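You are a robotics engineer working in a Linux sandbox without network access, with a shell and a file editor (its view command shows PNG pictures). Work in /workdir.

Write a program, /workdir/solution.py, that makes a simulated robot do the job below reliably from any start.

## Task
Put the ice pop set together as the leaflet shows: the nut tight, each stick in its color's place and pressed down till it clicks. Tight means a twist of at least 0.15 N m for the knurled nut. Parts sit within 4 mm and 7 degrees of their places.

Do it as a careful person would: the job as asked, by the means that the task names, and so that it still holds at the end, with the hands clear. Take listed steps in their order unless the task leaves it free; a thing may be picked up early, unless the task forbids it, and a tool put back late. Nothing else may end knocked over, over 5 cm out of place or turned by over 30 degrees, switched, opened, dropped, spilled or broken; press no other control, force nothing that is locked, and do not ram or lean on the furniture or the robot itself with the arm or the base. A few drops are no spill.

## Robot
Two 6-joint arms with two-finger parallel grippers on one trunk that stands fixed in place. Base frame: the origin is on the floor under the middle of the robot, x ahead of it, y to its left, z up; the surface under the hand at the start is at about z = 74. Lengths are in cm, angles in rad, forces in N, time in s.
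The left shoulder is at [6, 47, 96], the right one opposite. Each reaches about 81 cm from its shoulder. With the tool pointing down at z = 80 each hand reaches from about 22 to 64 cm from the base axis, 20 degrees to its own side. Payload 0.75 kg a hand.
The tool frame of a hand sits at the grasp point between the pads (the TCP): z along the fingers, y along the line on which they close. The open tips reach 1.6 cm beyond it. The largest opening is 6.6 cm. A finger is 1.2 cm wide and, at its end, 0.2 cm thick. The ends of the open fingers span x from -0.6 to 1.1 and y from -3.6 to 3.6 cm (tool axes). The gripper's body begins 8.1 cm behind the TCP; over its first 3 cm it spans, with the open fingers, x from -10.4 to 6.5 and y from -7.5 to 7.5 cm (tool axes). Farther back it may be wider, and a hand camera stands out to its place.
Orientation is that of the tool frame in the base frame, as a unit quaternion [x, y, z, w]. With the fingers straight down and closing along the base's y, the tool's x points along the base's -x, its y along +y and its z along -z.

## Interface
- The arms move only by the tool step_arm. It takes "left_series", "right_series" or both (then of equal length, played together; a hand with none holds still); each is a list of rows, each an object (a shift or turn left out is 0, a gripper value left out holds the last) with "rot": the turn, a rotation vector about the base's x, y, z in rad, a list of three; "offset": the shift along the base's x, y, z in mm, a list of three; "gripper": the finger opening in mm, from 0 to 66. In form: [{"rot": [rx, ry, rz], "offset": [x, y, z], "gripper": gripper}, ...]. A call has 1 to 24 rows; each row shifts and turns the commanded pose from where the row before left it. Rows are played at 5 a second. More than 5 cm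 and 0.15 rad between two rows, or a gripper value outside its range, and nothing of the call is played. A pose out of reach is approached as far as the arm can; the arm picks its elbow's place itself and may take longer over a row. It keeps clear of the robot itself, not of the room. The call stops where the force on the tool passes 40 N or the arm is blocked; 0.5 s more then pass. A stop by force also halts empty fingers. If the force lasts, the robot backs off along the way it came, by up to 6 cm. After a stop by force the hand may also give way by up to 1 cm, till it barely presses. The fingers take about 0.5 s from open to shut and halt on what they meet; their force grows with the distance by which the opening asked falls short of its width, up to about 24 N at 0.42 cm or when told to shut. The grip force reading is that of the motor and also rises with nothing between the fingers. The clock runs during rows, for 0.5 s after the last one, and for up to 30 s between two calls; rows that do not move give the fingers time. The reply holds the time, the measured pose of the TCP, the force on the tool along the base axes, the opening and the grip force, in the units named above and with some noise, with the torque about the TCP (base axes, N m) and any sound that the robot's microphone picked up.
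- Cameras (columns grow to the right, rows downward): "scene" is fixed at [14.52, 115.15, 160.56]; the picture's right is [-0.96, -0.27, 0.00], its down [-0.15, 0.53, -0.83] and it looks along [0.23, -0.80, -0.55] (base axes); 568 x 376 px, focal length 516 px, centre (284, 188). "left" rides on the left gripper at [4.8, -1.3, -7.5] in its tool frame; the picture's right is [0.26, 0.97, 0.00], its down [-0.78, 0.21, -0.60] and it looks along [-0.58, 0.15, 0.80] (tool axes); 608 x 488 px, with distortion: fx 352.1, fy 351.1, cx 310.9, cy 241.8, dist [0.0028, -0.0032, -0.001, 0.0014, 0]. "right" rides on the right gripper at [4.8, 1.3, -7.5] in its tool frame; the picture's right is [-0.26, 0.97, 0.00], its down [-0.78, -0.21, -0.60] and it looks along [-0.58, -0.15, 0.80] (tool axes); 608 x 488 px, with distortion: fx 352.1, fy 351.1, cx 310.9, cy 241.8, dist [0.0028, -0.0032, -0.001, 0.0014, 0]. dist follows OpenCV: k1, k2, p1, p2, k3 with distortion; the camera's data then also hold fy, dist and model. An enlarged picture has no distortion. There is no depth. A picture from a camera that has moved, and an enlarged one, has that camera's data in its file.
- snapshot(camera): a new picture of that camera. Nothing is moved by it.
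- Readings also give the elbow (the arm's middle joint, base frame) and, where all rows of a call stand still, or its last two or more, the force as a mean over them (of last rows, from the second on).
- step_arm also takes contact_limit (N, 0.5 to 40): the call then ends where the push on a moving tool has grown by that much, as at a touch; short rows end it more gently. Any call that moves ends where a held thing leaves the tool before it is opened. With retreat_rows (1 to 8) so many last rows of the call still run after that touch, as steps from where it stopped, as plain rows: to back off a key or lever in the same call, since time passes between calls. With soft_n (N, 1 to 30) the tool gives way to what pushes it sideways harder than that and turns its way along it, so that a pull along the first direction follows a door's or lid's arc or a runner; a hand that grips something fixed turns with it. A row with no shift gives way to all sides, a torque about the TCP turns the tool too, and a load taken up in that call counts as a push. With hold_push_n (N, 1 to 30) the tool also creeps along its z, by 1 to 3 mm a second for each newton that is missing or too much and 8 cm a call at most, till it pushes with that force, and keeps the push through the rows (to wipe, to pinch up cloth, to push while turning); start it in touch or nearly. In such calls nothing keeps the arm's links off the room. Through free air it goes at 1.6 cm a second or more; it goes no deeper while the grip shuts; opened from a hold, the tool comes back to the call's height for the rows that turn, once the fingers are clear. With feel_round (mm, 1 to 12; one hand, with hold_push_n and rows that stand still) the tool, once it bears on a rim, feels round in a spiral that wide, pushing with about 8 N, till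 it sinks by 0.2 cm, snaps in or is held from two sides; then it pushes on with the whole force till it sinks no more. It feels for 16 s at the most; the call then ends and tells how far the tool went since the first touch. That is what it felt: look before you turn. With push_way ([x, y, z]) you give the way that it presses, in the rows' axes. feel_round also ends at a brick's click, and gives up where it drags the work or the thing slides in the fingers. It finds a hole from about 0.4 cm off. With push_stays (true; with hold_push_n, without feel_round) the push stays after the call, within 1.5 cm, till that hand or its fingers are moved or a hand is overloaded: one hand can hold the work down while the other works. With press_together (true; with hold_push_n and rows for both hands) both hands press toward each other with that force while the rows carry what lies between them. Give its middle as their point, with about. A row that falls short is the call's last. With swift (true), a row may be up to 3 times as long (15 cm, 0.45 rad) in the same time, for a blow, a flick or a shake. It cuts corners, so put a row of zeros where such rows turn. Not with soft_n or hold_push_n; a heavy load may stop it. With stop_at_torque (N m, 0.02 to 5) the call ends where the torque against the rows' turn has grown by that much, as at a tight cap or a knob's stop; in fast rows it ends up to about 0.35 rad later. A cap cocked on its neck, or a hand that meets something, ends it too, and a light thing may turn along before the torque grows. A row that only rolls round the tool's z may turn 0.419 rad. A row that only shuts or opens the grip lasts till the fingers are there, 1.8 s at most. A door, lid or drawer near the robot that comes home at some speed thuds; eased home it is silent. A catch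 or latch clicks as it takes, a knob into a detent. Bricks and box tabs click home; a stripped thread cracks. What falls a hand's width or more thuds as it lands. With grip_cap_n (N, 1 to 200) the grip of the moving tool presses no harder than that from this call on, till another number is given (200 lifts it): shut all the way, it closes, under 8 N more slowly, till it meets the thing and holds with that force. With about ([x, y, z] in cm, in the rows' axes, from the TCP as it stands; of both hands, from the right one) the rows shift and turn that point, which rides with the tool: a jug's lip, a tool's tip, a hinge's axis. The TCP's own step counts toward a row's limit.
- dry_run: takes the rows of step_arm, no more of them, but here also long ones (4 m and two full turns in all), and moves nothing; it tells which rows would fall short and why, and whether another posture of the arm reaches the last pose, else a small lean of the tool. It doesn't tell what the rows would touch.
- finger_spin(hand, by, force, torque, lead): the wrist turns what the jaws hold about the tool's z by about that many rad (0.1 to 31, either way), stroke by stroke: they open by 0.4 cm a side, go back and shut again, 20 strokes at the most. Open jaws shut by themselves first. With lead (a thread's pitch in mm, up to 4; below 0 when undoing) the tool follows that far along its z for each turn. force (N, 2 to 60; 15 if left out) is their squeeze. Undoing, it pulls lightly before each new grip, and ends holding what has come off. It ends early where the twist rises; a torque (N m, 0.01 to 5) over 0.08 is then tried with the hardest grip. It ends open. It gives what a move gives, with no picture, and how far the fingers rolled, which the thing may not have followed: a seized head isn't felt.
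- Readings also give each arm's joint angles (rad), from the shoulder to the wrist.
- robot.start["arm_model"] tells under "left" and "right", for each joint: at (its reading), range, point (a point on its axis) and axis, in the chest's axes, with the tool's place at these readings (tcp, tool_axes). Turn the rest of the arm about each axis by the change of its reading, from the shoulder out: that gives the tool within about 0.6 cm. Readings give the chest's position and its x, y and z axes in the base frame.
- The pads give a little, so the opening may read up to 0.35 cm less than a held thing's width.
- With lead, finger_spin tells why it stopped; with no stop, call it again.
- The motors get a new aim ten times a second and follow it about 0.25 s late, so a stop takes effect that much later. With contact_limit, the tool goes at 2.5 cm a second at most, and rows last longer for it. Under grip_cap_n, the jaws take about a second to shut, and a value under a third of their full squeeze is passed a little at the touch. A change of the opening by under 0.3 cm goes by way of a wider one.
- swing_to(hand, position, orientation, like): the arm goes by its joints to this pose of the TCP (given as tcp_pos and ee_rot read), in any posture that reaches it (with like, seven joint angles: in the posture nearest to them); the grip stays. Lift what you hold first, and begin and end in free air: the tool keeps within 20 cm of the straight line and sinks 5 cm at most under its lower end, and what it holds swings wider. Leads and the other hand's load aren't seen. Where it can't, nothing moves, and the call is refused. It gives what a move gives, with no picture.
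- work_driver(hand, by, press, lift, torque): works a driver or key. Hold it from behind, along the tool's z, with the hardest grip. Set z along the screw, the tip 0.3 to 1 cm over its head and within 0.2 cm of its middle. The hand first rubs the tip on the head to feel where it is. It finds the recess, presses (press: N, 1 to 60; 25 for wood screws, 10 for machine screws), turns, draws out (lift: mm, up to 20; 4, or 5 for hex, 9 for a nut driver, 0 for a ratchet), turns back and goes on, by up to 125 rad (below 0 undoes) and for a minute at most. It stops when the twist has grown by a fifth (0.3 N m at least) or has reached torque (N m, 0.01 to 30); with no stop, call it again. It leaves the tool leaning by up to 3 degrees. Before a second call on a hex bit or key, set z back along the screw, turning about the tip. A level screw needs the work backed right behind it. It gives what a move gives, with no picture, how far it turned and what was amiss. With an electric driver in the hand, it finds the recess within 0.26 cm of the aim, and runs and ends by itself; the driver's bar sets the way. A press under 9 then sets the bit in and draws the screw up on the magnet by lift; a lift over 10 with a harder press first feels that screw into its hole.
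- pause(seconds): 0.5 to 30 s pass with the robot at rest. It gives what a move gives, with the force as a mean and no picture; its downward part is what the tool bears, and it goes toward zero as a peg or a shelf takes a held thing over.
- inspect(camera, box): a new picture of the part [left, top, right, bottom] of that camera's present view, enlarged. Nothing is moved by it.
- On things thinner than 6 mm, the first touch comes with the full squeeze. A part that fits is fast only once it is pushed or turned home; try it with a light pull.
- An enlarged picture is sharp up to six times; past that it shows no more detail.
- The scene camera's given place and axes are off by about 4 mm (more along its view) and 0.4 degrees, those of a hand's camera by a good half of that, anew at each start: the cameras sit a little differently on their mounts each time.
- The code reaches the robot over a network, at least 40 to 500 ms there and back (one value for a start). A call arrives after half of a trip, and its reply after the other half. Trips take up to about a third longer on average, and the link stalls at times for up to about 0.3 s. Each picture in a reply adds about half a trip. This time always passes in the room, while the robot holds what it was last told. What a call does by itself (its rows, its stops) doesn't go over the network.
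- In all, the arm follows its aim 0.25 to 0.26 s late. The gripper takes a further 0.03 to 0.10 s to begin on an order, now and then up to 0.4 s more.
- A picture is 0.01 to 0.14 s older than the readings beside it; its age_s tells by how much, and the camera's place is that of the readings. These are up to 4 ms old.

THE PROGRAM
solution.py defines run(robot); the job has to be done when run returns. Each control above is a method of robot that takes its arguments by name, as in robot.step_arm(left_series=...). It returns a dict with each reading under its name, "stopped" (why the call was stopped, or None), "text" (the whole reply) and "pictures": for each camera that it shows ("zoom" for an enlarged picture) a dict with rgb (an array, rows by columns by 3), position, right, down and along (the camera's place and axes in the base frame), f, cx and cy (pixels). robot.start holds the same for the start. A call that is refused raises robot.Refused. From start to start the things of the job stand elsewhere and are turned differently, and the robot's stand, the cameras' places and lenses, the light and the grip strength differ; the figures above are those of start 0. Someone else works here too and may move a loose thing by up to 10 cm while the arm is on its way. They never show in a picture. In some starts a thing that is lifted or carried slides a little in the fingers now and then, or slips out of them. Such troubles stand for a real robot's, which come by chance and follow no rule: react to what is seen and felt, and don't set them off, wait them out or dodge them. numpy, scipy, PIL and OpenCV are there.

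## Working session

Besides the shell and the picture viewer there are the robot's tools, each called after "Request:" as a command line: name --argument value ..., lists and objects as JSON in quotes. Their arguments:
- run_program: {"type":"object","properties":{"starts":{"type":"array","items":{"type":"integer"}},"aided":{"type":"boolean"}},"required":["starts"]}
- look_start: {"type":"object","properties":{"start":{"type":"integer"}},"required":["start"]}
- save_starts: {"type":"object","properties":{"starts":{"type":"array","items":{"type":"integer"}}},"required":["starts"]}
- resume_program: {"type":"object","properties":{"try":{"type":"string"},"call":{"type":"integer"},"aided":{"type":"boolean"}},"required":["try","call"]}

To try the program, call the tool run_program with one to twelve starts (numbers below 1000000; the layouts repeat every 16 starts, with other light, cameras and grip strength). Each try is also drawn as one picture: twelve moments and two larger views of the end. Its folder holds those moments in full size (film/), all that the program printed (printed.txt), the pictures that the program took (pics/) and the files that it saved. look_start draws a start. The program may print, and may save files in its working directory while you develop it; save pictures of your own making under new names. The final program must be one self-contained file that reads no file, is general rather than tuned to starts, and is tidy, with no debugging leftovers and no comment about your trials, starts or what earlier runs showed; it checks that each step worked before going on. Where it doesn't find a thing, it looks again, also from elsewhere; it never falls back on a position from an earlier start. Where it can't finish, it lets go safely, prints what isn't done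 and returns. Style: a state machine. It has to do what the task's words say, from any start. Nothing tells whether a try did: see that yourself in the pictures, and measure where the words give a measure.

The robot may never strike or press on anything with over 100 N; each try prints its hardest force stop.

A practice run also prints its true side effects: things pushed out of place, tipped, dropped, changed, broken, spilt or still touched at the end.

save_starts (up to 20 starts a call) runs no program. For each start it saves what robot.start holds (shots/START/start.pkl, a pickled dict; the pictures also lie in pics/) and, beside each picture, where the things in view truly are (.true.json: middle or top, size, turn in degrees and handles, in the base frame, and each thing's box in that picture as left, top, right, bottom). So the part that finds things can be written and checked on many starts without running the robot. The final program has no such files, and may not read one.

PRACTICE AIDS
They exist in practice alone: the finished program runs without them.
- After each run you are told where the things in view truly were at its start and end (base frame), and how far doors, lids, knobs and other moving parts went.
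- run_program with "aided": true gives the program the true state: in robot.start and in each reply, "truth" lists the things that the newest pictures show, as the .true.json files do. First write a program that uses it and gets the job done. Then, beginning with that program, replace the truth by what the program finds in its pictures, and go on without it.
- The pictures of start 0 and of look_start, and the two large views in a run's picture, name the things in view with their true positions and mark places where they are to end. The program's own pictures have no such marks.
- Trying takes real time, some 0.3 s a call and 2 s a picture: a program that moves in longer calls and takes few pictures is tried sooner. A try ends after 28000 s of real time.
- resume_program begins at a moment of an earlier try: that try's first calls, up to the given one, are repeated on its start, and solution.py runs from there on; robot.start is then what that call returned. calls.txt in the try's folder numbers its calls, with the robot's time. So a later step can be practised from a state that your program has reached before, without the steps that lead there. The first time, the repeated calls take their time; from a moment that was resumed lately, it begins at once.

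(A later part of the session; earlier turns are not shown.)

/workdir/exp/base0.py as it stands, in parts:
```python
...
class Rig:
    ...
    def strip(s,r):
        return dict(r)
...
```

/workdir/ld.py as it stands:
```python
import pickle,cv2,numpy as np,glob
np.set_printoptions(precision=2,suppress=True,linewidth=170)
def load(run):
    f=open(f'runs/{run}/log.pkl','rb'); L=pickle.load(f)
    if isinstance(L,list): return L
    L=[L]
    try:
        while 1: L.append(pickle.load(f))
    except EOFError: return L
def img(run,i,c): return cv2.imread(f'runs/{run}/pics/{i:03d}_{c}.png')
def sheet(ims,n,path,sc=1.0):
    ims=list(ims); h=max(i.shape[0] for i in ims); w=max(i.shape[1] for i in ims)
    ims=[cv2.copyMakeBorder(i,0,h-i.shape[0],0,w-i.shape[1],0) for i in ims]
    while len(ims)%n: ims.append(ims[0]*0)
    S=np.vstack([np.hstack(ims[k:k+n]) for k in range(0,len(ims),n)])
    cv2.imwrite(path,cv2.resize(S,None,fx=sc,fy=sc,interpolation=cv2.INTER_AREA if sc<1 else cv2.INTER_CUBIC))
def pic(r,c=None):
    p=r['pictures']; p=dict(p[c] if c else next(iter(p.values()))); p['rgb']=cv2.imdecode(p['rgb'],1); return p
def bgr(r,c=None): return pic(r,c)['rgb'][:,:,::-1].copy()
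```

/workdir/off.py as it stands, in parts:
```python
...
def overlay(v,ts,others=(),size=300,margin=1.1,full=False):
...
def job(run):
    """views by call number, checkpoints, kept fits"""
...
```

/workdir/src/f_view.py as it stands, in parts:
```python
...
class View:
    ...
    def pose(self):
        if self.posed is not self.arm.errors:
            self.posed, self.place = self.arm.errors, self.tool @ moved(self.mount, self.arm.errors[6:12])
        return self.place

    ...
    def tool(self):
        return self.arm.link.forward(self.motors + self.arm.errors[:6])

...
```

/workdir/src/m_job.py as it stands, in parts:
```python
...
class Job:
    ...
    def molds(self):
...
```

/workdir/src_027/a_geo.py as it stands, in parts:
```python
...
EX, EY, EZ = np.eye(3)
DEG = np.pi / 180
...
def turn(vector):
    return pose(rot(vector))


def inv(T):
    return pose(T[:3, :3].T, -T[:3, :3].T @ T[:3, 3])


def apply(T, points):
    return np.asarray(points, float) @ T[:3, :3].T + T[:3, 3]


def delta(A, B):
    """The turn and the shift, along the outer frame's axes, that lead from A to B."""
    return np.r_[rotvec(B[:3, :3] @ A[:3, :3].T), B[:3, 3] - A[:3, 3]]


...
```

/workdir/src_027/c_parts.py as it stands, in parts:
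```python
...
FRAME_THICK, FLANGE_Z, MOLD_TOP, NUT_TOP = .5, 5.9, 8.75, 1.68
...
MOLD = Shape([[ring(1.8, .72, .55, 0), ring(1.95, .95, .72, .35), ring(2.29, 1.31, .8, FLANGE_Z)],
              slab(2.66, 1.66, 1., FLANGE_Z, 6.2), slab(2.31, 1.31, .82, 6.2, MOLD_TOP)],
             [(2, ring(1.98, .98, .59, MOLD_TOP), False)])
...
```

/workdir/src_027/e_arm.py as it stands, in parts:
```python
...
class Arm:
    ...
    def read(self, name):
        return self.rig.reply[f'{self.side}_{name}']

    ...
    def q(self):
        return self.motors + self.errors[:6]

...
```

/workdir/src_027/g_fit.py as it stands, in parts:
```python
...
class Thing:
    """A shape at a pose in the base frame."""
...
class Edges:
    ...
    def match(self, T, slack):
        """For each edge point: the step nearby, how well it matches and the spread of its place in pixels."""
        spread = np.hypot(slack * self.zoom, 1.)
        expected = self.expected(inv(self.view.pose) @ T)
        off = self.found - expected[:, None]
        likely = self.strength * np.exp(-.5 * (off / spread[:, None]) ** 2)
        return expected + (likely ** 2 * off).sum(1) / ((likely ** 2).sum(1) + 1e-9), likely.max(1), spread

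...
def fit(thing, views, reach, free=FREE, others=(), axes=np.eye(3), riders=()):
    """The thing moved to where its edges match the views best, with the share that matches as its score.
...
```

Request:
run_program --starts '[62,63,67,68,69,70,71,72]'

```text
start 62: the program ran to its end; ended at 1766 s after 1036 calls; force stops 0; side effects: none; picture: runs/029_start62/film.png
truly, at the start (base frame, cm): ice pop stand middle [57.6, 0.5, 78.3], turned -90.0 degrees; slotted frame middle [61.4, 29.0, 77.2], turned -90.0 degrees; ice pop mold middle [37.9, 36.6, 78.4], turned -1.0 degrees; ice pop mold middle [42.6, 46.1, 78.4], turned 145.0 degrees; ice pop mold middle [36.8, 25.9, 78.4], turned 87.0 degrees; ice pop mold middle [58.4, 49.6, 78.4], turned -87.0 degrees; ice pop mold middle [40.7, 11.8, 78.4], turned 61.0 degrees; ice pop mold middle [73.5, 27.2, 78.4], turned -120.0 degrees; knurled nut middle [74.3, -26.5, 74.8], turned 157.0 degrees; blue pop stick middle [39.7, -20.2, 76.8], turned 81.0 degrees; purple pop stick middle [66.3, -13.3, 76.8], turned -95.0 degrees; pink pop stick middle [48.5, 1.2, 75.6], turned 121.0 degrees; pink pop stick middle [50.0, -31.3, 76.3], turned 5.0 degrees; purple pop stick middle [43.3, -28.6, 75.8], turned -101.0 degrees; blue pop stick middle [42.0, -6.2, 76.8], turned 88.0 degrees; stick drying board middle [53.6, -27.0, 77.2], turned -90.0 degrees
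truly, at the end (base frame, cm): ice pop stand middle [49.8, 60.3, 78.3], turned 94.0 degrees; slotted frame middle [49.8, 60.2, 82.4], turned -86.0 degrees; ice pop mold middle [45.7, 66.6, 80.1], turned 94.0 degrees; ice pop mold middle [52.9, 66.9, 80.1], turned -87.0 degrees; ice pop mold middle [53.8, 53.9, 80.1], turned -87.0 degrees; ice pop mold middle [46.6, 53.4, 80.1], turned 94.0 degrees; ice pop mold middle [46.1, 60.0, 80.1], turned -86.0 degrees; ice pop mold middle [53.3, 60.5, 80.1], turned 93.0 degrees; knurled nut middle [49.8, 60.3, 82.5], turned -145.0 degrees; blue pop stick middle [46.6, 53.5, 83.9], turned 93.0 degrees; purple pop stick middle [53.4, 60.5, 83.9], turned 93.0 degrees; pink pop stick middle [45.7, 66.6, 83.9], turned -87.0 degrees; pink pop stick middle [53.8, 53.9, 83.9], turned -87.0 degrees; purple pop stick middle [46.1, 60.0, 83.9], turned -87.0 degrees; blue pop stick middle [52.9, 67.0, 83.9], turned 93.0 degrees; purple t-shirt middle [48.9, -55.7, 77.1], its own corners (two of the hem, then the upper outer ends) [[43.3, -63.6, 74.2], [41.2, -46.2, 74.5], [48.0, -49.1, 74.1], [48.9, -57.8, 74.1]], the middle of its top edge [50.7, -48.2, 74.6], 19% lying open
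FRAME: the stand is not where it was
The nut has taken a twist of 0.35 N m.
MOLDS: the left arm cannot reach that pose
RECOVER: the mold did not stay where it was put
MOLDS: the mold does not go into its slot
lacks []

start 63: the program ran to its end; ended at 1544 s after 840 calls; force stops 0; side effects: none; picture: runs/029_start63/film.png
truly, at the start (base frame, cm): ice pop stand middle [55.7, -2.5, 78.3], turned -5.0 degrees; slotted frame middle [56.4, 19.0, 77.2], turned -90.0 degrees; ice pop mold middle [34.0, 28.1, 78.4], turned -178.0 degrees; ice pop mold middle [34.7, -14.4, 78.4], turned -117.0 degrees; ice pop mold middle [57.5, -20.0, 78.4], turned 170.0 degrees; ice pop mold middle [32.8, 19.7, 78.4], turned -134.0 degrees; ice pop mold middle [32.6, 11.0, 78.4], turned 95.0 degrees; ice pop mold middle [38.7, 36.8, 78.4], turned 38.0 degrees; knurled nut middle [40.8, -16.3, 74.8], turned 88.0 degrees; blue pop stick middle [62.8, -36.3, 75.8], turned 85.0 degrees; purple pop stick middle [40.1, -22.7, 76.8], turned 69.0 degrees; pink pop stick middle [37.4, -53.1, 76.8], turned -166.0 degrees; pink pop stick middle [35.9, 4.9, 76.8], turned 122.0 degrees; purple pop stick middle [36.9, -19.5, 76.8], turned 72.0 degrees; blue pop stick middle [70.3, -38.6, 75.8], turned 12.0 degrees; stick drying board middle [48.0, -36.2, 77.2], turned -90.0 degrees
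truly, at the end (base frame, cm): ice pop stand middle [44.3, 55.7, 78.3], turned -90.0 degrees; slotted frame middle [44.3, 55.8, 82.4], turned 90.0 degrees; ice pop mold middle [47.9, 62.5, 80.1], turned -89.0 degrees; ice pop mold middle [47.8, 55.9, 80.1], turned 90.0 degrees; ice pop mold middle [40.7, 55.8, 80.1], turned -89.0 degrees; ice pop mold middle [47.9, 49.3, 80.1], turned 90.0 degrees; ice pop mold middle [40.7, 62.3, 80.1], turned -89.0 degrees; ice pop mold middle [40.8, 49.1, 80.1], turned 91.0 degrees; knurled nut middle [44.3, 55.7, 82.5], turned 162.0 degrees; blue pop stick middle [47.9, 62.4, 84.0], turned -89.0 degrees; purple pop stick middle [40.7, 55.8, 83.9], turned -89.0 degrees; pink pop stick middle [47.9, 49.3, 83.9], turned 90.0 degrees; pink pop stick middle [40.8, 62.3, 84.0], turned 91.0 degrees; purple pop stick middle [47.8, 55.8, 83.9], turned -90.0 degrees; blue pop stick middle [40.9, 49.1, 83.9], turned 90.0 degrees; purple t-shirt middle [43.9, -65.7, 77.1], its own corners (two of the hem, then the upper outer ends) [[38.3, -73.6, 74.2], [36.1, -56.2, 74.5], [43.0, -59.1, 74.1], [43.9, -67.9, 74.1]], the middle of its top edge [45.6, -58.3, 74.6], 19% lying open
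The nut has taken a twist of 0.34 N m.
STICKS: the frame is not where it was
lacks []

start 67: the program ran to its end; ended at 1955 s after 1054 calls; force stops 0; side effects: none; picture: runs/029_start67/film.png
truly, at the start (base frame, cm): ice pop stand middle [50.6, 1.6, 78.3], turned 11.0 degrees; slotted frame middle [53.1, 28.2, 77.2], turned -88.0 degrees; ice pop mold middle [30.4, 44.4, 78.4], turned 111.0 degrees; ice pop mold middle [28.1, 27.2, 78.4], turned -94.0 degrees; ice pop mold middle [44.5, 10.5, 75.7], turned -162.0 degrees; ice pop mold middle [42.1, 50.9, 78.4], turned -100.0 degrees; ice pop mold middle [42.3, 27.9, 78.9], turned -88.0 degrees; ice pop mold middle [30.4, -3.8, 78.4], turned -25.0 degrees; knurled nut middle [28.4, -20.4, 74.8], turned 139.0 degrees; blue pop stick middle [27.3, -6.2, 76.8], turned 145.0 degrees; purple pop stick middle [30.4, 13.8, 76.8], turned 117.0 degrees; pink pop stick middle [42.3, -5.2, 77.6], turned 83.0 degrees; pink pop stick middle [37.6, -32.2, 76.3], turned -108.0 degrees; purple pop stick middle [58.5, -40.8, 76.8], turned -89.0 degrees; blue pop stick middle [55.5, -29.8, 75.7], turned -111.0 degrees; mold drying board middle [46.3, 28.1, 75.5], turned -88.0 degrees
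truly, at the end (base frame, cm): ice pop stand middle [36.4, 77.4, 78.3], turned -97.0 degrees; slotted frame middle [36.4, 77.4, 82.4], turned 83.0 degrees; ice pop mold middle [31.9, 71.3, 80.1], turned -97.0 degrees; ice pop mold middle [39.8, 77.0, 80.1], turned 83.0 degrees; ice pop mold middle [32.7, 78.0, 80.1], turned 83.0 degrees; ice pop mold middle [39.2, 70.5, 80.1], turned -97.0 degrees; ice pop mold middle [40.7, 83.6, 80.1], turned 82.0 degrees; ice pop mold middle [33.6, 84.5, 80.1], turned 83.0 degrees; knurled nut middle [36.4, 77.4, 82.5], turned -30.0 degrees; blue pop stick middle [40.7, 83.7, 83.9], turned 82.0 degrees; purple pop stick middle [39.8, 77.0, 83.9], turned -96.0 degrees; pink pop stick middle [33.6, 84.5, 84.0], turned -97.0 degrees; pink pop stick middle [39.2, 70.5, 83.9], turned -97.0 degrees; purple pop stick middle [32.7, 78.0, 84.0], turned -97.0 degrees; blue pop stick middle [31.9, 71.3, 83.9], turned -97.0 degrees; purple t-shirt middle [38.9, -55.7, 77.1], its own corners (two of the hem, then the upper outer ends) [[33.3, -63.6, 74.2], [31.1, -46.2, 74.5], [38.0, -49.1, 74.1], [38.9, -57.9, 74.1]], the middle of its top edge [40.6, -48.3, 74.6], 19% lying open
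The nut has taken a twist of 0.37 N m.
MOLDS: stopped in row 10 (left hand): the held thing left the tool; the commanded pose is now the measured one
MOLDS: the frame is not where it was
RECOVER: the mold did not stay where it was put
MOLDS: the mold is not where it was
lacks []

start 68: the program ran to its end; ended at 1183 s after 641 calls; force stops 0; side effects: none; picture: runs/029_start68/film.png
truly, at the start (base frame, cm): ice pop stand middle [54.9, 0.3, 78.3], turned -85.0 degrees; slotted frame middle [56.4, 29.0, 77.2], turned -90.0 degrees; ice pop mold middle [40.5, 10.8, 78.4], turned 134.0 degrees; ice pop mold middle [36.1, 42.3, 78.4], turned -167.0 degrees; ice pop mold middle [34.6, -1.9, 78.4], turned -70.0 degrees; ice pop mold middle [46.9, 47.2, 78.4], turned -84.0 degrees; ice pop mold middle [33.4, 26.0, 78.4], turned -81.0 degrees; ice pop mold middle [41.5, 2.2, 78.4], turned 167.0 degrees; knurled nut middle [76.1, -30.9, 74.8], turned 118.0 degrees; blue pop stick middle [35.3, -27.2, 75.7], turned 92.0 degrees; purple pop stick middle [49.0, -44.4, 76.8], turned 62.0 degrees; pink pop stick middle [65.8, -32.3, 75.8], turned -112.0 degrees; pink pop stick middle [42.1, -19.5, 77.3], turned -134.0 degrees; purple pop stick middle [66.0, -25.0, 75.8], turned 114.0 degrees; blue pop stick middle [43.7, -28.4, 76.3], turned -151.0 degrees; mold drying board middle [49.6, 29.0, 75.5], turned -90.0 degrees
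truly, at the end (base frame, cm): ice pop stand middle [43.8, 66.1, 78.3], turned 89.0 degrees; slotted frame middle [43.8, 66.1, 82.4], turned 89.0 degrees; ice pop mold middle [40.3, 72.8, 80.1], turned -91.0 degrees; ice pop mold middle [40.1, 59.5, 80.1], turned -91.0 degrees; ice pop mold middle [47.6, 72.7, 80.1], turned 89.0 degrees; ice pop mold middle [40.3, 66.1, 80.1], turned 89.0 degrees; ice pop mold middle [47.4, 59.4, 80.1], turned 89.0 degrees; ice pop mold middle [47.4, 66.0, 80.1], turned -91.0 degrees; knurled nut middle [43.8, 66.1, 82.5], turned -33.0 degrees; blue pop stick middle [47.6, 72.6, 83.9], turned -91.0 degrees; purple pop stick middle [40.3, 66.2, 83.9], turned -91.0 degrees; pink pop stick middle [47.3, 59.4, 83.9], turned 90.0 degrees; pink pop stick middle [40.4, 72.8, 83.9], turned 89.0 degrees; purple pop stick middle [47.4, 66.0, 83.9], turned -91.0 degrees; blue pop stick middle [40.1, 59.5, 83.9], turned 88.0 degrees; purple t-shirt middle [43.9, -55.7, 77.0], its own corners (two of the hem, then the upper outer ends) [[38.3, -63.6, 74.2], [36.1, -46.2, 74.5], [43.1, -49.1, 74.1], [43.9, -57.9, 74.1]], the middle of its top edge [45.7, -48.4, 74.2], 19% lying open
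The nut has taken a twist of 0.35 N m.
lacks []

start 69: the program ran to its end; ended at 1438 s after 833 calls; force stops 0; side effects: none; picture: runs/029_start69/film.png
truly, at the start (base frame, cm): ice pop stand middle [48.1, -8.3, 78.3], turned -92.0 degrees; slotted frame middle [51.4, 19.0, 77.2], turned -90.0 degrees; ice pop mold middle [27.7, 33.1, 78.4], turned 26.0 degrees; ice pop mold middle [27.7, -0.3, 78.4], turned -90.0 degrees; ice pop mold middle [29.0, 17.2, 78.4], turned -2.0 degrees; ice pop mold middle [40.6, 26.2, 78.9], turned -90.0 degrees; ice pop mold middle [42.5, 37.8, 78.4], turned 150.0 degrees; ice pop mold middle [36.4, 1.3, 78.4], turned 119.0 degrees; knurled nut middle [57.2, -37.5, 74.8], turned -27.0 degrees; blue pop stick middle [39.8, -35.2, 77.3], turned -62.0 degrees; purple pop stick middle [56.4, -13.5, 76.8], turned -109.0 degrees; pink pop stick middle [27.9, -41.8, 76.8], turned -95.0 degrees; pink pop stick middle [32.3, -23.3, 76.8], turned -102.0 degrees; purple pop stick middle [39.7, -21.1, 75.8], turned 16.0 degrees; blue pop stick middle [42.4, -52.8, 75.8], turned -129.0 degrees; mold drying board middle [44.6, 19.0, 75.5], turned -90.0 degrees
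truly, at the end (base frame, cm): ice pop stand middle [41.9, 64.6, 78.3], turned 89.0 degrees; slotted frame middle [41.9, 64.6, 82.4], turned 89.0 degrees; ice pop mold middle [45.4, 64.5, 80.1], turned 89.0 degrees; ice pop mold middle [45.7, 71.2, 80.1], turned 89.0 degrees; ice pop mold middle [38.2, 58.1, 80.1], turned 89.0 degrees; ice pop mold middle [45.5, 58.0, 80.1], turned 89.0 degrees; ice pop mold middle [38.4, 71.4, 80.1], turned -91.0 degrees; ice pop mold middle [38.4, 64.8, 80.1], turned -91.0 degrees; knurled nut middle [41.9, 64.6, 82.5], turned 144.0 degrees; blue pop stick middle [38.2, 58.0, 84.0], turned -91.0 degrees; purple pop stick middle [45.4, 64.6, 83.9], turned 88.0 degrees; pink pop stick middle [45.5, 57.9, 83.9], turned -92.0 degrees; pink pop stick middle [38.4, 71.4, 83.9], turned 89.0 degrees; purple pop stick middle [38.4, 64.8, 83.9], turned 89.0 degrees; blue pop stick middle [45.7, 71.1, 84.0], turned -91.0 degrees; purple t-shirt middle [38.9, -65.7, 77.1], its own corners (two of the hem, then the upper outer ends) [[33.3, -73.6, 74.2], [31.2, -56.2, 74.5], [38.0, -59.1, 74.1], [38.9, -67.8, 74.1]], the middle of its top edge [40.7, -58.2, 74.6], 19% lying open
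The nut has taken a twist of 0.39 N m.
MOLDS: stopped in row 12 (left hand): the held thing left the tool; the commanded pose is now the measured one
lacks []

start 70: the program ran to its end; ended at 1351 s after 780 calls; force stops 0; side effects: none; picture: runs/029_start70/film.png
truly, at the start (base frame, cm): ice pop stand middle [47.6, -3.6, 78.3], turned -90.0 degrees; slotted frame middle [55.0, 23.1, 77.2], turned -90.0 degrees; ice pop mold middle [39.2, 43.1, 78.4], turned 78.0 degrees; ice pop mold middle [31.5, -13.3, 78.4], turned 25.0 degrees; ice pop mold middle [28.7, 16.9, 78.4], turned -36.0 degrees; ice pop mold middle [31.8, 39.6, 78.4], turned 3.0 degrees; ice pop mold middle [44.2, 23.1, 78.9], turned -90.0 degrees; ice pop mold middle [34.2, 5.7, 78.4], turned -85.0 degrees; knurled nut middle [29.8, -30.9, 74.8], turned 98.0 degrees; blue pop stick middle [30.0, -23.9, 76.8], turned -160.0 degrees; purple pop stick middle [58.7, -23.8, 75.8], turned -24.0 degrees; pink pop stick middle [51.7, -21.1, 80.4], turned 3.0 degrees; pink pop stick middle [38.1, -31.0, 76.3], turned 139.0 degrees; purple pop stick middle [60.3, -39.1, 75.8], turned -15.0 degrees; blue pop stick middle [45.1, -45.0, 76.8], turned -31.0 degrees; stick drying board middle [44.3, -32.2, 77.2], turned -88.0 degrees
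truly, at the end (base frame, cm): ice pop stand middle [39.7, 58.6, 78.3], turned 87.0 degrees; slotted frame middle [39.8, 58.6, 82.4], turned 87.0 degrees; ice pop mold middle [43.4, 58.5, 80.1], turned 86.0 degrees; ice pop mold middle [36.3, 58.9, 80.1], turned 87.0 degrees; ice pop mold middle [36.6, 65.5, 80.1], turned 87.0 degrees; ice pop mold middle [43.8, 65.0, 80.1], turned 87.0 degrees; ice pop mold middle [43.0, 51.9, 80.1], turned 86.0 degrees; ice pop mold middle [35.9, 52.3, 80.1], turned 87.0 degrees; knurled nut middle [39.7, 58.6, 82.5], turned 166.0 degrees; blue pop stick middle [43.8, 65.0, 83.9], turned 87.0 degrees; purple pop stick middle [43.4, 58.5, 83.9], turned -94.0 degrees; pink pop stick middle [43.0, 51.8, 83.9], turned -94.0 degrees; pink pop stick middle [36.6, 65.4, 83.9], turned -93.0 degrees; purple pop stick middle [36.3, 58.9, 83.9], turned -93.0 degrees; blue pop stick middle [36.0, 52.4, 83.9], turned 87.0 degrees; purple t-shirt middle [38.9, -60.7, 77.1], its own corners (two of the hem, then the upper outer ends) [[33.3, -68.6, 74.2], [31.1, -51.2, 74.5], [38.0, -54.1, 74.1], [38.9, -62.9, 74.1]], the middle of its top edge [40.6, -53.3, 74.6], 19% lying open
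The nut has taken a twist of 0.36 N m.
STICKS: the left hand is held back
lacks []

start 71: the program ran to its end; ended at 1330 s after 668 calls; force stops 0; side effects: none; picture: runs/029_start71/film.png
truly, at the start (base frame, cm): ice pop stand middle [44.6, 5.9, 78.3], turned 117.0 degrees; slotted frame middle [51.4, 34.0, 77.2], turned -90.0 degrees; ice pop mold middle [28.5, 37.9, 78.4], turned -123.0 degrees; ice pop mold middle [28.2, 46.7, 78.4], turned -7.0 degrees; ice pop mold middle [27.1, 27.6, 75.5], turned 33.0 degrees; ice pop mold middle [35.5, 49.4, 78.4], turned -105.0 degrees; ice pop mold middle [40.6, 34.0, 78.9], turned -90.0 degrees; ice pop mold middle [60.4, 9.7, 78.4], turned -52.0 degrees; knurled nut middle [36.9, -14.6, 75.3], turned -15.0 degrees; blue pop stick middle [57.7, -28.0, 75.8], turned -83.0 degrees; purple pop stick middle [65.2, -22.9, 76.8], turned -1.0 degrees; pink pop stick middle [42.4, -40.0, 75.8], turned -59.0 degrees; pink pop stick middle [32.7, -29.9, 76.8], turned -67.0 degrees; purple pop stick middle [58.2, -16.1, 76.8], turned 91.0 degrees; blue pop stick middle [27.3, -11.8, 76.8], turned 100.0 degrees; stick drying board middle [43.6, -22.0, 77.2], turned -90.0 degrees
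truly, at the end (base frame, cm): ice pop stand middle [40.2, 67.5, 78.3], turned 89.0 degrees; slotted frame middle [40.2, 67.5, 82.4], turned 89.0 degrees; ice pop mold middle [43.8, 60.7, 80.1], turned -91.0 degrees; ice pop mold middle [36.7, 74.1, 80.1], turned 89.0 degrees; ice pop mold middle [43.9, 67.5, 80.1], turned 89.0 degrees; ice pop mold middle [43.8, 74.1, 80.1], turned -91.0 degrees; ice pop mold middle [36.5, 60.9, 80.1], turned 89.0 degrees; ice pop mold middle [36.5, 67.4, 80.1], turned 89.0 degrees; knurled nut middle [40.2, 67.5, 82.5], turned -146.0 degrees; blue pop stick middle [36.6, 60.9, 83.9], turned 89.0 degrees; purple pop stick middle [43.9, 67.5, 83.9], turned -90.0 degrees; pink pop stick middle [36.7, 74.0, 83.9], turned -91.0 degrees; pink pop stick middle [43.8, 60.7, 84.0], turned -91.0 degrees; purple pop stick middle [36.5, 67.4, 83.9], turned -91.0 degrees; blue pop stick middle [43.9, 74.1, 83.9], turned 89.0 degrees; purple t-shirt middle [38.9, -50.7, 77.1], its own corners (two of the hem, then the upper outer ends) [[33.3, -58.6, 74.2], [31.1, -41.2, 74.5], [38.1, -44.1, 74.1], [38.9, -52.9, 74.1]], the middle of its top edge [40.7, -43.2, 74.5], 19% lying open
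The nut has taken a twist of 0.32 N m.
lacks []

start 72: the program ran to its end; ended at 1278 s after 717 calls; force stops 0; side effects: none; picture: runs/029_start72/film.png
truly, at the start (base frame, cm): ice pop stand middle [52.6, 5.5, 78.3], turned -90.0 degrees; slotted frame middle [56.4, 34.0, 77.2], turned -90.0 degrees; ice pop mold middle [36.0, 18.6, 78.4], turned 2.0 degrees; ice pop mold middle [34.2, 32.5, 78.4], turned -96.0 degrees; ice pop mold middle [40.1, 12.5, 78.4], turned -95.0 degrees; ice pop mold middle [41.0, 50.8, 75.5], turned -7.0 degrees; ice pop mold middle [49.0, 51.9, 78.4], turned 66.0 degrees; ice pop mold middle [42.4, -0.1, 78.4], turned 104.0 degrees; knurled nut middle [34.2, -11.4, 74.8], turned 109.0 degrees; blue pop stick middle [65.3, -33.8, 75.8], turned -100.0 degrees; purple pop stick middle [45.8, -40.7, 75.9], turned -16.0 degrees; pink pop stick middle [38.3, -30.9, 76.8], turned -180.0 degrees; pink pop stick middle [61.5, -1.1, 76.7], turned -168.0 degrees; purple pop stick middle [68.5, -20.3, 76.8], turned -38.0 degrees; blue pop stick middle [44.0, -24.1, 77.3], turned -26.0 degrees; stick drying board middle [48.6, -22.0, 77.2], turned -90.0 degrees
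truly, at the end (base frame, cm): ice pop stand middle [39.6, 71.0, 78.3], turned 91.0 degrees; slotted frame middle [39.6, 71.0, 82.4], turned 91.0 degrees; ice pop mold middle [35.9, 77.5, 80.1], turned 91.0 degrees; ice pop mold middle [43.2, 64.5, 80.1], turned 91.0 degrees; ice pop mold middle [43.0, 77.8, 80.1], turned 91.0 degrees; ice pop mold middle [43.3, 71.1, 80.1], turned 91.0 degrees; ice pop mold middle [36.1, 64.4, 80.1], turned 91.0 degrees; ice pop mold middle [36.0, 70.9, 80.1], turned -89.0 degrees; knurled nut middle [39.6, 71.0, 82.5], turned -97.0 degrees; blue pop stick middle [43.0, 77.8, 83.9], turned 91.0 degrees; purple pop stick middle [36.0, 71.0, 83.9], turned 92.0 degrees; pink pop stick middle [43.2, 64.6, 83.9], turned 91.0 degrees; pink pop stick middle [36.0, 77.5, 83.9], turned 92.0 degrees; purple pop stick middle [43.3, 71.2, 83.9], turned 91.0 degrees; blue pop stick middle [36.1, 64.5, 83.9], turned 91.0 degrees; purple t-shirt middle [43.9, -50.7, 77.0], its own corners (two of the hem, then the upper outer ends) [[38.3, -58.6, 74.2], [36.2, -41.1, 74.5], [43.1, -44.1, 74.1], [43.9, -52.9, 74.1]], the middle of its top edge [45.9, -43.0, 74.5], 19% lying open
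The nut has taken a twist of 0.33 N m.
lacks []
```

```bash
cd /workdir; cp -r src src_029; for d in runs/029_*; do echo -n "$(grep STATE $d/trace.txt | tail -1 | awk '{print $NF}') "; done; echo; echo == 62; grep -n -B9 -A3 "TROUBLE the left arm\|TROUBLE the mold does" runs/029_start62/trace.txt | cut -c1-170
```

```text
363 301 372 315 312 314 315 314 
== 62
192-[524] sink mold -0.10 [0.23 0.04 0.36]
193-[527] locate mold 0.69 37.11 [ 0.07 -0.03 -0.33  0.09  0.07  0.  ]
194-[527] STATE MOLDS clock 866.60 cpu 84.97 MB 313
195-[527] seize mold [73.79 26.97 78.41] left neck 4.50 tilt 40.08 then 40.00 cost 4.40 [0.  0.  3.5]
196-[529] locate mold 0.68 42.90 [-0.01 -0.12 -0.49  0.21 -0.11 -0.04]
197-[533] grip mold neck 4.50 4.50 [-0.09 -0.23 -0.33  0.13 -0.12  0.17]
198-[535] load mold 0.56 36.20 [-0.54 17.39  1.8   1.44  0.19 -1.26] 4.50
199-[538] load mold 0.62 35.41 [ 0.91  0.48 -0.69  0.04  0.02 -0.19] 4.48
200-[538] locate frame 0.00 0 [0. 0. 0. 0. 0. 0.]
201:[540] TROUBLE the left arm cannot reach that pose
202-[540] STATE RECOVER clock 890.80 cpu 87.27 MB 313
203-[543] load mold 0.58 35.39 [ 0.19 -0.57  0.77  0.2   0.09 -0.35] 4.48
204-[546] sink mold 0.90 [ 0.02 -0.08  1.05]
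--
234-[672] load mold 0.80 25.85 [-0.85  4.86 -0.24  0.45  0.15  0.39] 4.50
235-[672] locate frame 0.52 8.19 [ 0.22 -0.04  0.3   0.    0.04  0.01]
236-[675] sink mold 4.50 [0.71 0.16 5.84]
237-[677] load mold 0.73 25.46 [ 0.08 -5.02 -0.03 -0.57 -0.03 -0.38] 4.50
238-[677] locate frame 0.69 21.19 [ 0.19 -0.06 -0.3  -0.02 -0.04 -0.02]
239-[680] sink mold 4.50 [0.64 0.09 5.94]
240-[682] load mold 0.76 22.30 [-0.51  9.52  0.37  1.01  0.04  0.85] 4.50
241-[682] locate frame 0.69 11.32 [ 0.06 -0.01  0.36  0.02  0.03 -0.03]
242-[685] sink mold 4.50 [0.89 0.2  5.73]
243:[685] TROUBLE the mold does not go into its slot
244-[685] STATE RECOVER clock 1143.30 cpu 122.41 MB 336
245-[689] load mold 0.80 23.17 [ 1.23 -1.13 -0.3  -0.11 -0.21  0.26] 4.50
246-[692] sink mold 0.90 [0.2  0.08 1.02]
```

```bash
cd /workdir && for s in 63 70; do echo == $s; grep -B5 -A3 "TROUBLE" runs/029_start$s/trace.txt | cut -c1-150; done; echo == 67; grep -B5 -A2 "TROUBLE the" runs/029_start67/trace.txt | cut -c1-150
```

```text
== 63
[678] peck 0 0 [ 0.06 -0.09 -0.79]
[679] press False [-0.21 -0.61  0.02  0.23 -0.26  0.4 ] [-0.7, -2.0, 17.7]
[680] press False [-0.17 -0.96 -0.09  0.31 -0.25  0.33] [0.1, -1.9, 25.2]
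[683] load stick 0.69 8.78 [ 1.93  0.77 -0.65 -0.25  0.03 -0.02] 1.08
[683] locate frame 0.37 17.20 [-0.21  0.03  0.   -0.   -0.01  0.02]
[683] TROUBLE the frame is not where it was
[683] STATE RECOVER clock 1218.00 cpu 116.47 MB 301
[692] load stick 0.67 8.79 [-1.27 -6.19  0.71 -0.03 -0.01 -0.05] 1.07
[695] sink stick 0.90 [-0.04 -0.07  0.8 ]
== 70
[510] load at first 0.46
[510] load stick 0.46 10.63 [-0.48  0.76  0.19  0.25  0.05  0.05] 1.08
[510] shoved 0.31 0.74
[510] locate frame 0.74 25.55 [ 0.12 -0.14 -2.87 -0.3  -2.06 -0.  ]
[511] step_arm >> left hand out of reach, approached as far as the arm can: row 2 (row 2: joint 5 at its end (1 is at the shoulder); short by 0.7 cm a
[511] TROUBLE the left hand is held back
[511] STATE RECOVER clock 875.00 cpu 113.68 MB 314
[520] load stick 0.52 9.98 [-2.74  4.64 -0.76  0.16 -0.16 -0.29] 1.07
[522] sink stick 0.90 [ 0.08 -0.01  0.95]
== 67
[565] sink mold 4.50 [-0.19  0.09  5.31]
[566] sink mold 2.00 [-0.34  0.66  3.52]
[568] load at first 0.35
[568] load mold 0.60 26.63 [-0.18 -0.69 -1.82 -1.58 -0.01  0.27] 4.51
[568] locate frame 0.16 57.23 [-0.   -0.06  0.46  0.4  -0.02  0.03]
[568] TROUBLE the frame is not where it was
[568] STATE RECOVER clock 1009.60 cpu 133.56 MB 317
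[572] load mold 0.60 28.33 [ 1.37  0.19  0.74 -0.07 -0.16  0.11] 4.51
[576] sink mold 0.90 [-0.1   0.06  0.99]
[577] sink mold -0.15 [-0.07  0.09 -0.06]
[584] again mold 0.08 [-0.3   5.83  6.38 -1.47  0.03  1.02]
[584] TROUBLE the mold did not stay where it was put
[584] STATE RECOVER clock 1041.50 cpu 134.60 MB 317
[587] STATE SURVEY clock 1048.00 cpu 134.66 MB 317
--
[669] STATE FRAME clock 1175.20 cpu 151.74 MB 342
[669] STATE NUT clock 1175.20 cpu 151.77 MB 342
[669] STATE MOLDS clock 1175.20 cpu 151.79 MB 342
[669] seize mold [44.2  69.41 75.47] left neck 4.50 tilt 41.47 then 50.00 cost 6.21 [1.5 0.  3.5]
[672] locate mold 0.31 16.43 [-0.01  0.02  0.41  0.12 -0.18  0.  ]
[672] TROUBLE the mold is not where it was
[672] STATE RECOVER clock 1197.70 cpu 152.18 MB 342
[675] STATE SURVEY clock 1206.30 cpu 152.26 MB 342
```

```bash
cd /workdir && sed -n '205,233p' runs/029_start62/trace.txt | grep -v STATE | cut -c1-140; echo == 67; grep -n "" runs/029_start67/trace.txt | awk -F'[][]' '$2>=548 && $2<=566' | grep -v STATE | cut -c1-140; echo == 70;  awk -F'[][]' '$2>=497 && $2<=510' runs/029_start70/trace.txt | cut -c1-150; echo; cat t31.py
```

```text
[547] sink mold -0.15 [ 0.11 -0.04  0.26]
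[554] again mold 0.20 [ 2.79  5.67  0.75 -1.16  0.61  0.56]
[554] TROUBLE the mold did not stay where it was put
[640] set 0.71 [-0.09  0.03 -0.19  0.01 -0.03  0.03]
[640] stock mold 0.10 170.01
[640] found mold 0.37 70.55 [54.3  53.59 78.08]
[640] found mold 0.61 123.26 [46.   79.3  75.49]
[640] found mold 0.29 349.72 [77.48 -9.03 76.84]
[640] found mold 0.29 353.08 [76.19 -8.85 76.34]
[640] things 17
[640] seize mold [46.   79.3  75.49] left neck 4.50 tilt 55.05 then 30.00 cost 3.91 [0.  0.  3.5]
[643] locate mold 0.61 37.34 [ 0.25  0.18  0.6   0.31 -0.15  0.05]
[650] grip mold neck 4.50 4.52 [-0.73  0.15 -0.06 -0.01 -0.26 -0.08]
[652] load mold 0.59 22.49 [ 0.99 -0.68  0.83 -0.09  0.02 -0.23] 4.52
[656] load mold 0.79 22.88 [-1.92 -1.48 -1.75 -0.43  0.24  0.1 ] 4.50
[656] locate frame 0.71 17.12 [-0.09  0.16  0.03 -0.01 -0.02 -0.06]
[659] sink mold 4.50 [0.66 0.05 5.84]
[661] load mold 0.79 25.81 [-0.53  0.27 -0.47 -0.02  0.07  0.11] 4.50
[661] locate frame 0.63 10.02 [0.06 0.05 0.18 0.03 0.05 0.03]
[665] sink mold 4.50 [0.6  0.12 5.82]
[667] load mold 0.78 25.83 [ 0.69  0.19  0.26  0.12 -0.09 -0.04] 4.50
[667] locate frame 0.57 14.05 [ 0.12  0.03 -0.03 -0.02 -0.03 -0.01]
[670] sink mold 4.50 [0.66 0.07 5.84]
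== 67
202:[548] load mold 0.76 22.14 [-1.62  5.48 -0.91  0.62  0.24  0.56] 4.55
203:[548] locate frame 0.68 63.74 [ 0.12  0.22 -0.21  0.01  0.03 -0.03]
204:[550] sink mold 4.50 [-0.08  0.11  5.41]
205:[552] load mold 0.77 22.56 [-1.62 -6.1  -1.76 -0.68  0.28 -0.43] 4.50
206:[552] locate frame 0.75 58.14 [ 0.11  0.14  0.74 -0.    0.01  0.  ]
207:[556] sink mold 4.50 [-0.13  0.09  5.59]
208:[558] load mold 0.75 23.62 [-0.7  -1.42 -1.02 -0.08  0.2  -0.13] 4.50
209:[558] locate frame 0.63 66.04 [ 0.04  0.15  0.07 -0.01  0.01  0.  ]
210:[561] sink mold 4.50 [-0.15  0.04  5.62]
211:[563] load mold 0.80 27.70 [ 0.06  2.53 -0.15  0.34  0.04  0.23] 4.50
212:[563] locate frame 0.70 58.02 [ 0.07  0.12  0.   -0.02  0.    0.  ]
213:[565] sink mold 4.50 [-0.19  0.09  5.31]
214:[566] sink mold 2.00 [-0.34  0.66  3.52]
== 70
[497] press False [ 1.65 -2.64  0.26  0.12  0.3   0.56] [4.0, 15.9, 20.2]
[500] load at first 0.31
[500] load stick 0.65 9.40 [ -5.17 -34.33  -0.41  -0.51   0.23  -0.42] 1.07
[500] locate frame 0.54 14.76 [ 0.05  0.37 -0.92 -0.09 -0.18 -0.14]
[502] step_arm >> left hand out of reach, approached as far as the arm can: row 1 (row 1: joint 5 at its end (1 is at the shoulder); short by 0.8 cm a
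[503] step_arm >> left hand out of reach, approached as far as the arm can: row 1 (row 1: joint 5 at its end (1 is at the shoulder); short by 1.0 cm a
[504] step_arm >> left hand out of reach, approached as far as the arm can: row 1 (row 1: joint 5 at its end (1 is at the shoulder); short by 1.0 cm a
[505] step_arm >> left hand out of reach, approached as far as the arm can: row 1 (row 1: joint 5 at its end (1 is at the shoulder); short by 1.1 cm a
[505] settle off [-0.12  0.26 -0.49]
[506] step_arm >> left hand out of reach, approached as far as the arm can: row 3 (row 3: joint 5 at its end (1 is at the shoulder); short by 0.4 cm a
[506] peck 0.07 0.00 [ 1.84 -0.14 -0.15]
[507] press False [ 1.07 -2.    1.02  0.08 -0.2   1.79] [-2.4, 6.4, 33.7]
[509] step_arm >> left hand out of reach, approached as far as the arm can: row 3 (row 3: joint 5 at its end (1 is at the shoulder); short by 0.8 cm a
[510] load at first 0.46
[510] load stick 0.46 10.63 [-0.48  0.76  0.19  0.25  0.05  0.05] 1.08
[510] shoved 0.31 0.74
[510] locate frame 0.74 25.55 [ 0.12 -0.14 -2.87 -0.3  -2.06 -0.  ]

from off import *
run=sys.argv[1]; a,b=int(sys.argv[2]),int(sys.argv[3])
g,V,P,K=job(run)
ims=[]
for i in range(a,b+1):
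    n,k,r=g.log[i]
    g.reply.update(r)
    for arm in g.arms:
        if f'{arm.side}_series' in k or k.get('camera')==arm.side: print(i,n,arm.side,arm.tool[:3,3],'z',arm.tool[:3,2],'x',arm.tool[:3,0],arm.read('ft_force'),arm.read('moment'),arm.opening,r.get('stopped'),[l for l in r['text'].splitlines() if 'heard' in l])
    if n=='snapshot': ims.append(bgr(r))
if ims: sheet(ims,min(3,len(ims)),'v/a.png')
```

```bash
cd /workdir && export OMP_NUM_THREADS=1 && cat > t66.py <<'EOF'
from off import *
ims=[]
for run,cs in (('029_start62',(656,667,682)),('029_start67',(548,558,563))):
    g,V,P,K=job(run)
    for c in cs:
        ts=[t for k in K if k[0]==c for t in k[2]]
        ims.append(overlay(V[c],ts,full=.9))
        m=ts[0]; print(run,c,'mold z axis',m.pose[:3,2],'bottom',m.pose[:3,3],'in hand',(inv(V[c].tool)@m.pose)[:3,2:].T.ravel())
sheet(ims,3,'v/a.png')
EOF
python t66.py; python t31.py 029_start62 657 659 | cut -c1-190
```

```text
029_start62 656 mold z axis [0.02 0.04 1.  ] bottom [53.53 60.36 85.39] in hand [ 0.53 -0.02 -0.85 -4.49  0.26  7.32]
029_start62 667 mold z axis [-0.   -0.02  1.  ] bottom [54.07 60.51 85.94] in hand [ 0.52 -0.02 -0.85 -4.39  0.24  7.39]
029_start62 682 mold z axis [-0.17 -0.01  0.99] bottom [55.24 60.59 85.72] in hand [ 0.53 -0.04 -0.85 -4.5   0.4   7.34]
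029_start67 548 mold z axis [ 0.1  -0.03  0.99] bottom [36.55 77.07 86.08] in hand [ 0.54 -0.01 -0.84 -4.24  0.2   7.3 ]
029_start67 558 mold z axis [-0.02 -0.02  1.  ] bottom [37.58 77.25 85.98] in hand [ 0.64 -0.07 -0.76 -5.    0.67  6.74]
029_start67 563 mold z axis [ 0.05 -0.    1.  ] bottom [37.08 76.95 86.09] in hand [ 0.67 -0.07 -0.74 -5.14  0.71  6.51]
657 step_arm left [53.99 60.75 91.27] z [ 0.52  0.06 -0.85] x [0.85 0.03 0.52] [0.0, 0.5, 0.7] [-0.05, 0.09, -0.01] 4.5 None []
658 step_arm left [53.85 60.46 91.15] z [ 0.51  0.05 -0.86] x [0.86 0.05 0.51] [-3.5, -1.6, -0.1] [0.0, -0.07, 0.01] 4.5 None []
659 step_arm left [54.18 60.41 90.11] z [ 0.55  0.06 -0.83] x [0.83 0.05 0.55] [-1.5, -1.0, 12.5] [-0.31, 0.13, -0.07] 4.5 None []
```

View /workdir/v/a.png

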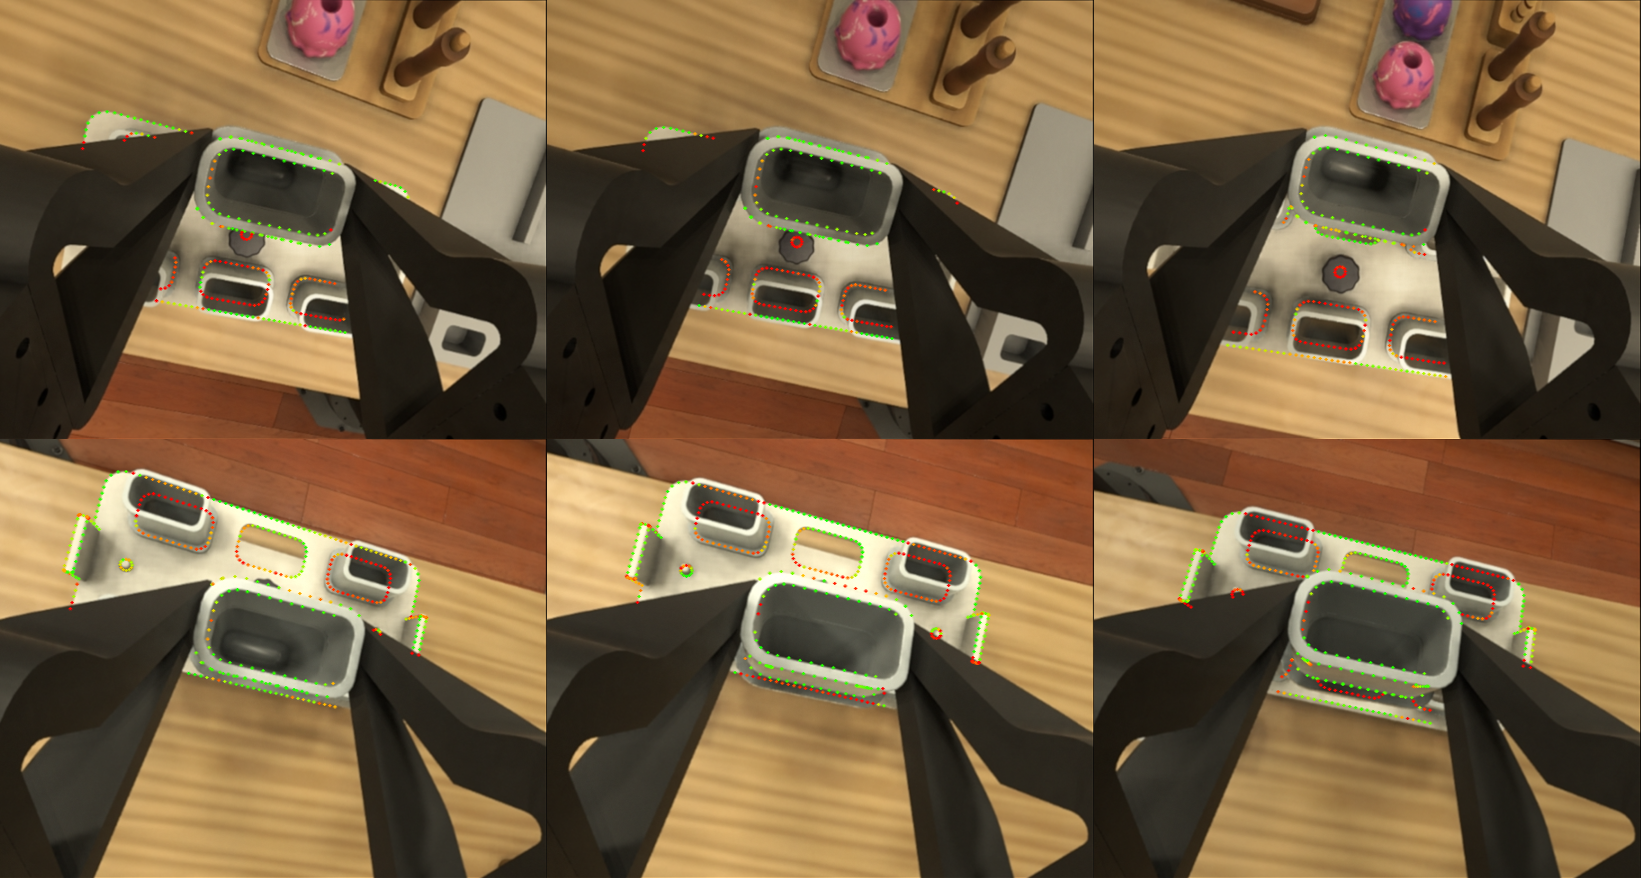

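```bash
cd /workdir && export OMP_NUM_THREADS=1 && cat > t67.py <<'EOF'
# mold insertions: grasp, view angle, misses -> v/molds.pkl (views kept small)
from off import *
import re
out=[]
for d in sorted(glob.glob('runs/02[4569]_*')):
    run=d[5:]; lines=open(d+'/trace.txt').read().splitlines(); cases=[]; cur=None; last=None; loads=[]
    for l in lines:
        m=re.match(r'\[(\d+)\] (.*)',l)
        if not m: continue
        c,t=int(m[1]),m[2]
        if t.startswith('STATE'): cur=None; loads=[]
        if t.startswith('load mold'): last=c; loads.append(c)
        if t.startswith('sink mold 4.50') or t.startswith('sink mold 2.00'):
            o=np.array(t.split('[')[1].strip(']').split(),float); h=float(t.split()[2])
            if cur is None: cur=dict(run=run,call=last,miss=0,loads=loads,sinks=[]); cases.append(cur)
            cur['miss']+=o[2]>h+.9; cur['sinks'].append((c,h,o))
    g,V,P,K=job(run)
    for k in cases:
        v=V[k['call']]; m=[t for q in K if q[0]==k['call'] and q[1]=='load' for t in q[2]][0]
        H=inv(v.tool)@m.pose; eye=apply(inv(v.tool),v.pose[:3,3])-apply(H,EZ*MOLD_TOP)
        k.update(H=H,width=v.opening,angle=(np.arctan2(H[0,2],-H[2,2])-np.arctan2(eye[0],-eye[2]))/DEG)
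        out.append(k)
pickle.dump(out,open('v/molds.pkl','wb'))
EOF
timeout 570 python t67.py; python - <<'EOF'
import pickle,numpy as np,collections
o=pickle.load(open('/workdir/v/molds.pkl','rb'))
T=collections.defaultdict(list)
for k in o: T[(k['width']>3.5,int(np.round(k['angle']/10))*10)].append(k['miss'])
for key in sorted(T): print(key,len(T[key]),[int(m) for m in T[key] if m])
print('bottom y of hits',np.percentile([k['H'][1,3] for k in o if not k['miss']],[2,16,50,84,98]).round(2))
for k in o:
    if k['miss']: print(k['run'],k['call'],int(k['miss']),round(k['width'],1),round(k['angle']),k['H'][1,2:].round(2))
EOF
```

```text
(False, -60) 1 []
(False, -50) 2 [1]
(False, -40) 26 []
(False, -30) 139 []
(False, -20) 2 []
(False, -10) 1 []
(False, 0) 1 []
(False, 10) 1 []
(False, 20) 1 []
(True, -70) 1 []
(True, -60) 2 []
(True, -50) 1 []
(True, 0) 5 [6, 4]
(True, 10) 10 [3]
(True, 20) 1 []
bottom y of hits [-0.19 -0.07  0.01  0.09  0.18]
024_start39 467 1 2.5 -55 [ 0.04 -0.24]
025_start41 489 3 4.5 8 [-0.02  0.2 ]
029_start62 656 6 4.5 0 [-0.02  0.26]
029_start67 548 4 4.5 0 [-0.01  0.2 ]
```

```bash
cd /workdir && export OMP_NUM_THREADS=1 && cat > t68.py <<'EOF'
from off import *
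o=[k for k in pickle.load(open('v/molds.pkl','rb')) if k['angle']>-15]
ims=[]
for k in o:
    g,V,P,K=job(k['run']); v=V[k['call']]; H=k['H']; top=apply(H,EZ*MOLD_TOP); row=[]; best=None
    for a in range(-16,17,4):
        T=v.tool@pose(None,top)@turn(EY*a*DEG)@pose(None,-top)@H
        s=fit(Thing(MOLD,T),[v],.25,np.r_[np.array([1,3,2])*DEG,.4,.2,.4],axes=v.tool[:3,:3])
        row.append('%3.0f:%.0f/%.0f'%(delta(H,inv(v.tool)@s.pose)[1]/DEG,s.score*s.in_view,s.in_view))
        if best is None or (s.score-.4)*s.in_view>(best.score-.4)*best.in_view: best=s
    print(k['run'][:3],k['run'][9:],k['call'],k['miss'],' '.join(row),'|%.0f'%(delta(H,inv(v.tool)@best.pose)[1]/DEG),(inv(v.tool)@best.pose)[1,2:])
    if k['miss'] or len(ims)<2:
        for t in (Thing(MOLD,v.tool@H),best): ims.append(overlay(v,[t],full=2)[230:650,380:850])
sheet(ims,4,'v/a.png')
EOF
timeout 570 python t68.py
```

```text
024 35 602 0 -14:12/31  -9:13/30  -5:14/26  -0:20/26  -0:16/22   1:16/21   9:15/21   9:16/21  16:12/22 |-0 [ 0.01 -0.1 ]
024 39 518 0 -15:13/31  -9:15/31  -5:17/27  -0:22/26   0:18/22   2:16/21   9:17/21  10:17/21  16:15/21 |-0 [-0.02  0.15]
024 40 428 0 -13:14/31 -10:16/29  -6:17/27  -0:21/26  -0:17/21   5:14/21   8:14/17  11:17/21  16:14/21 |-0 [-0.   -0.06]
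025 41 442 0 -13:11/22 -12:11/21  -5:14/20  -1:15/20  -0:16/20   2:14/20   7:14/19  11:14/19  14:13/21 |-0 [ 0.01 -0.05]
025 41 489 3 -15:15/33 -10:15/29  -5:16/28  -0:22/27  -0:18/22   5:16/22   7:18/22   7:17/23  18:15/23 |-0 [-0.02  0.24]
025 42 402 0 -14:14/35 -11:18/34  -6:17/33  -1:23/32  -0:24/30  -0:22/27   8:20/27   8:17/22  20:17/22 |-0 [-0.01  0.03]
025 44 411 0 -14:14/31  -8:15/27  -5:16/26  -0:21/26  -0:18/21   7:18/21   8:15/18   8:18/21  16:14/22 |-0 [-0.   -0.08]
025 47 483 0 -14:14/26 -11:13/22  -8:13/21  -2:16/21  -0:15/20  -0:15/22   7:12/22  12:13/28  17:13/29 |-2 [-0.02  0.01]
026 51 546 0 -13:14/32  -9:15/31  -4:16/27  -0:21/26  -0:18/22   1:17/21   9:18/21   9:18/21  17:14/22 |-0 [ 0.   -0.09]
026 55 380 0 -14:13/19 -11:12/18  -7:13/18  -4:14/19   0:15/21   1:15/21   7:13/22  11:13/26  14:13/26 |0 [-0.01  0.09]
026 55 427 0 -13:15/30 -10:15/27  -9:15/27  -1:16/22   0:15/21   5:15/20   5:16/21  11:13/21  15:14/26 |5 [-0.   -0.06]
026 56 437 0 -13:13/31 -10:16/30  -6:16/27  -0:21/26  -0:17/21   5:15/21   8:14/18   8:18/21  15:14/22 |-0 [-0.01  0.06]
029 62 656 6 -18:16/29 -11:15/28  -8:14/23   1:17/23   0:20/26   5:14/22   8:17/22   8:21/28  15:16/28 |0 [-0.03  0.28]
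029 63 392 0 -15:13/26  -9:14/25  -7:13/21  -0:16/21   0:12/17   1:15/21   7:12/22  13:12/27  17:14/28 |-0 [-0.02 -0.02]
029 67 548 4 -12:16/28 -11:17/28  -6:17/23  -6:16/22   0:17/22   0:16/22   8:14/23  11:16/28  16:14/30 |0 [-0.02  0.24]
029 67 770 0 -16:12/25 -11:12/24  -9:13/22  -0:16/21  -0:15/20   5:13/19   8:14/20  12:13/19  16:10/19 |-0 [ 0.   -0.05]
029 67 816 0 -13:13/30 -10:14/27  -5:15/27  -0:21/26  -0:17/21   7:17/21   7:17/21  13:15/21  17:15/22 |-0 [-0.02  0.01]
029 69 596 0 -15:12/20 -11:12/20  -7:14/19  -4:13/19  -0:14/19   2:15/20   6:14/21   9:13/22  16:12/24 |-0 [ 0.01 -0.06]
029 71 434 0 -12:17/32 -11:19/31  -7:21/27  -0:22/26  -0:17/22   1:17/21  11:16/21  10:17/21  18:15/22 |-0 [-0.01 -0.07]
029 72 478 0 -14:14/31 -11:14/27  -5:16/27  -0:20/26  -0:16/21   8:16/21   8:13/17  12:15/21  17:14/22 |-0 [-0.01 -0.1 ]
```

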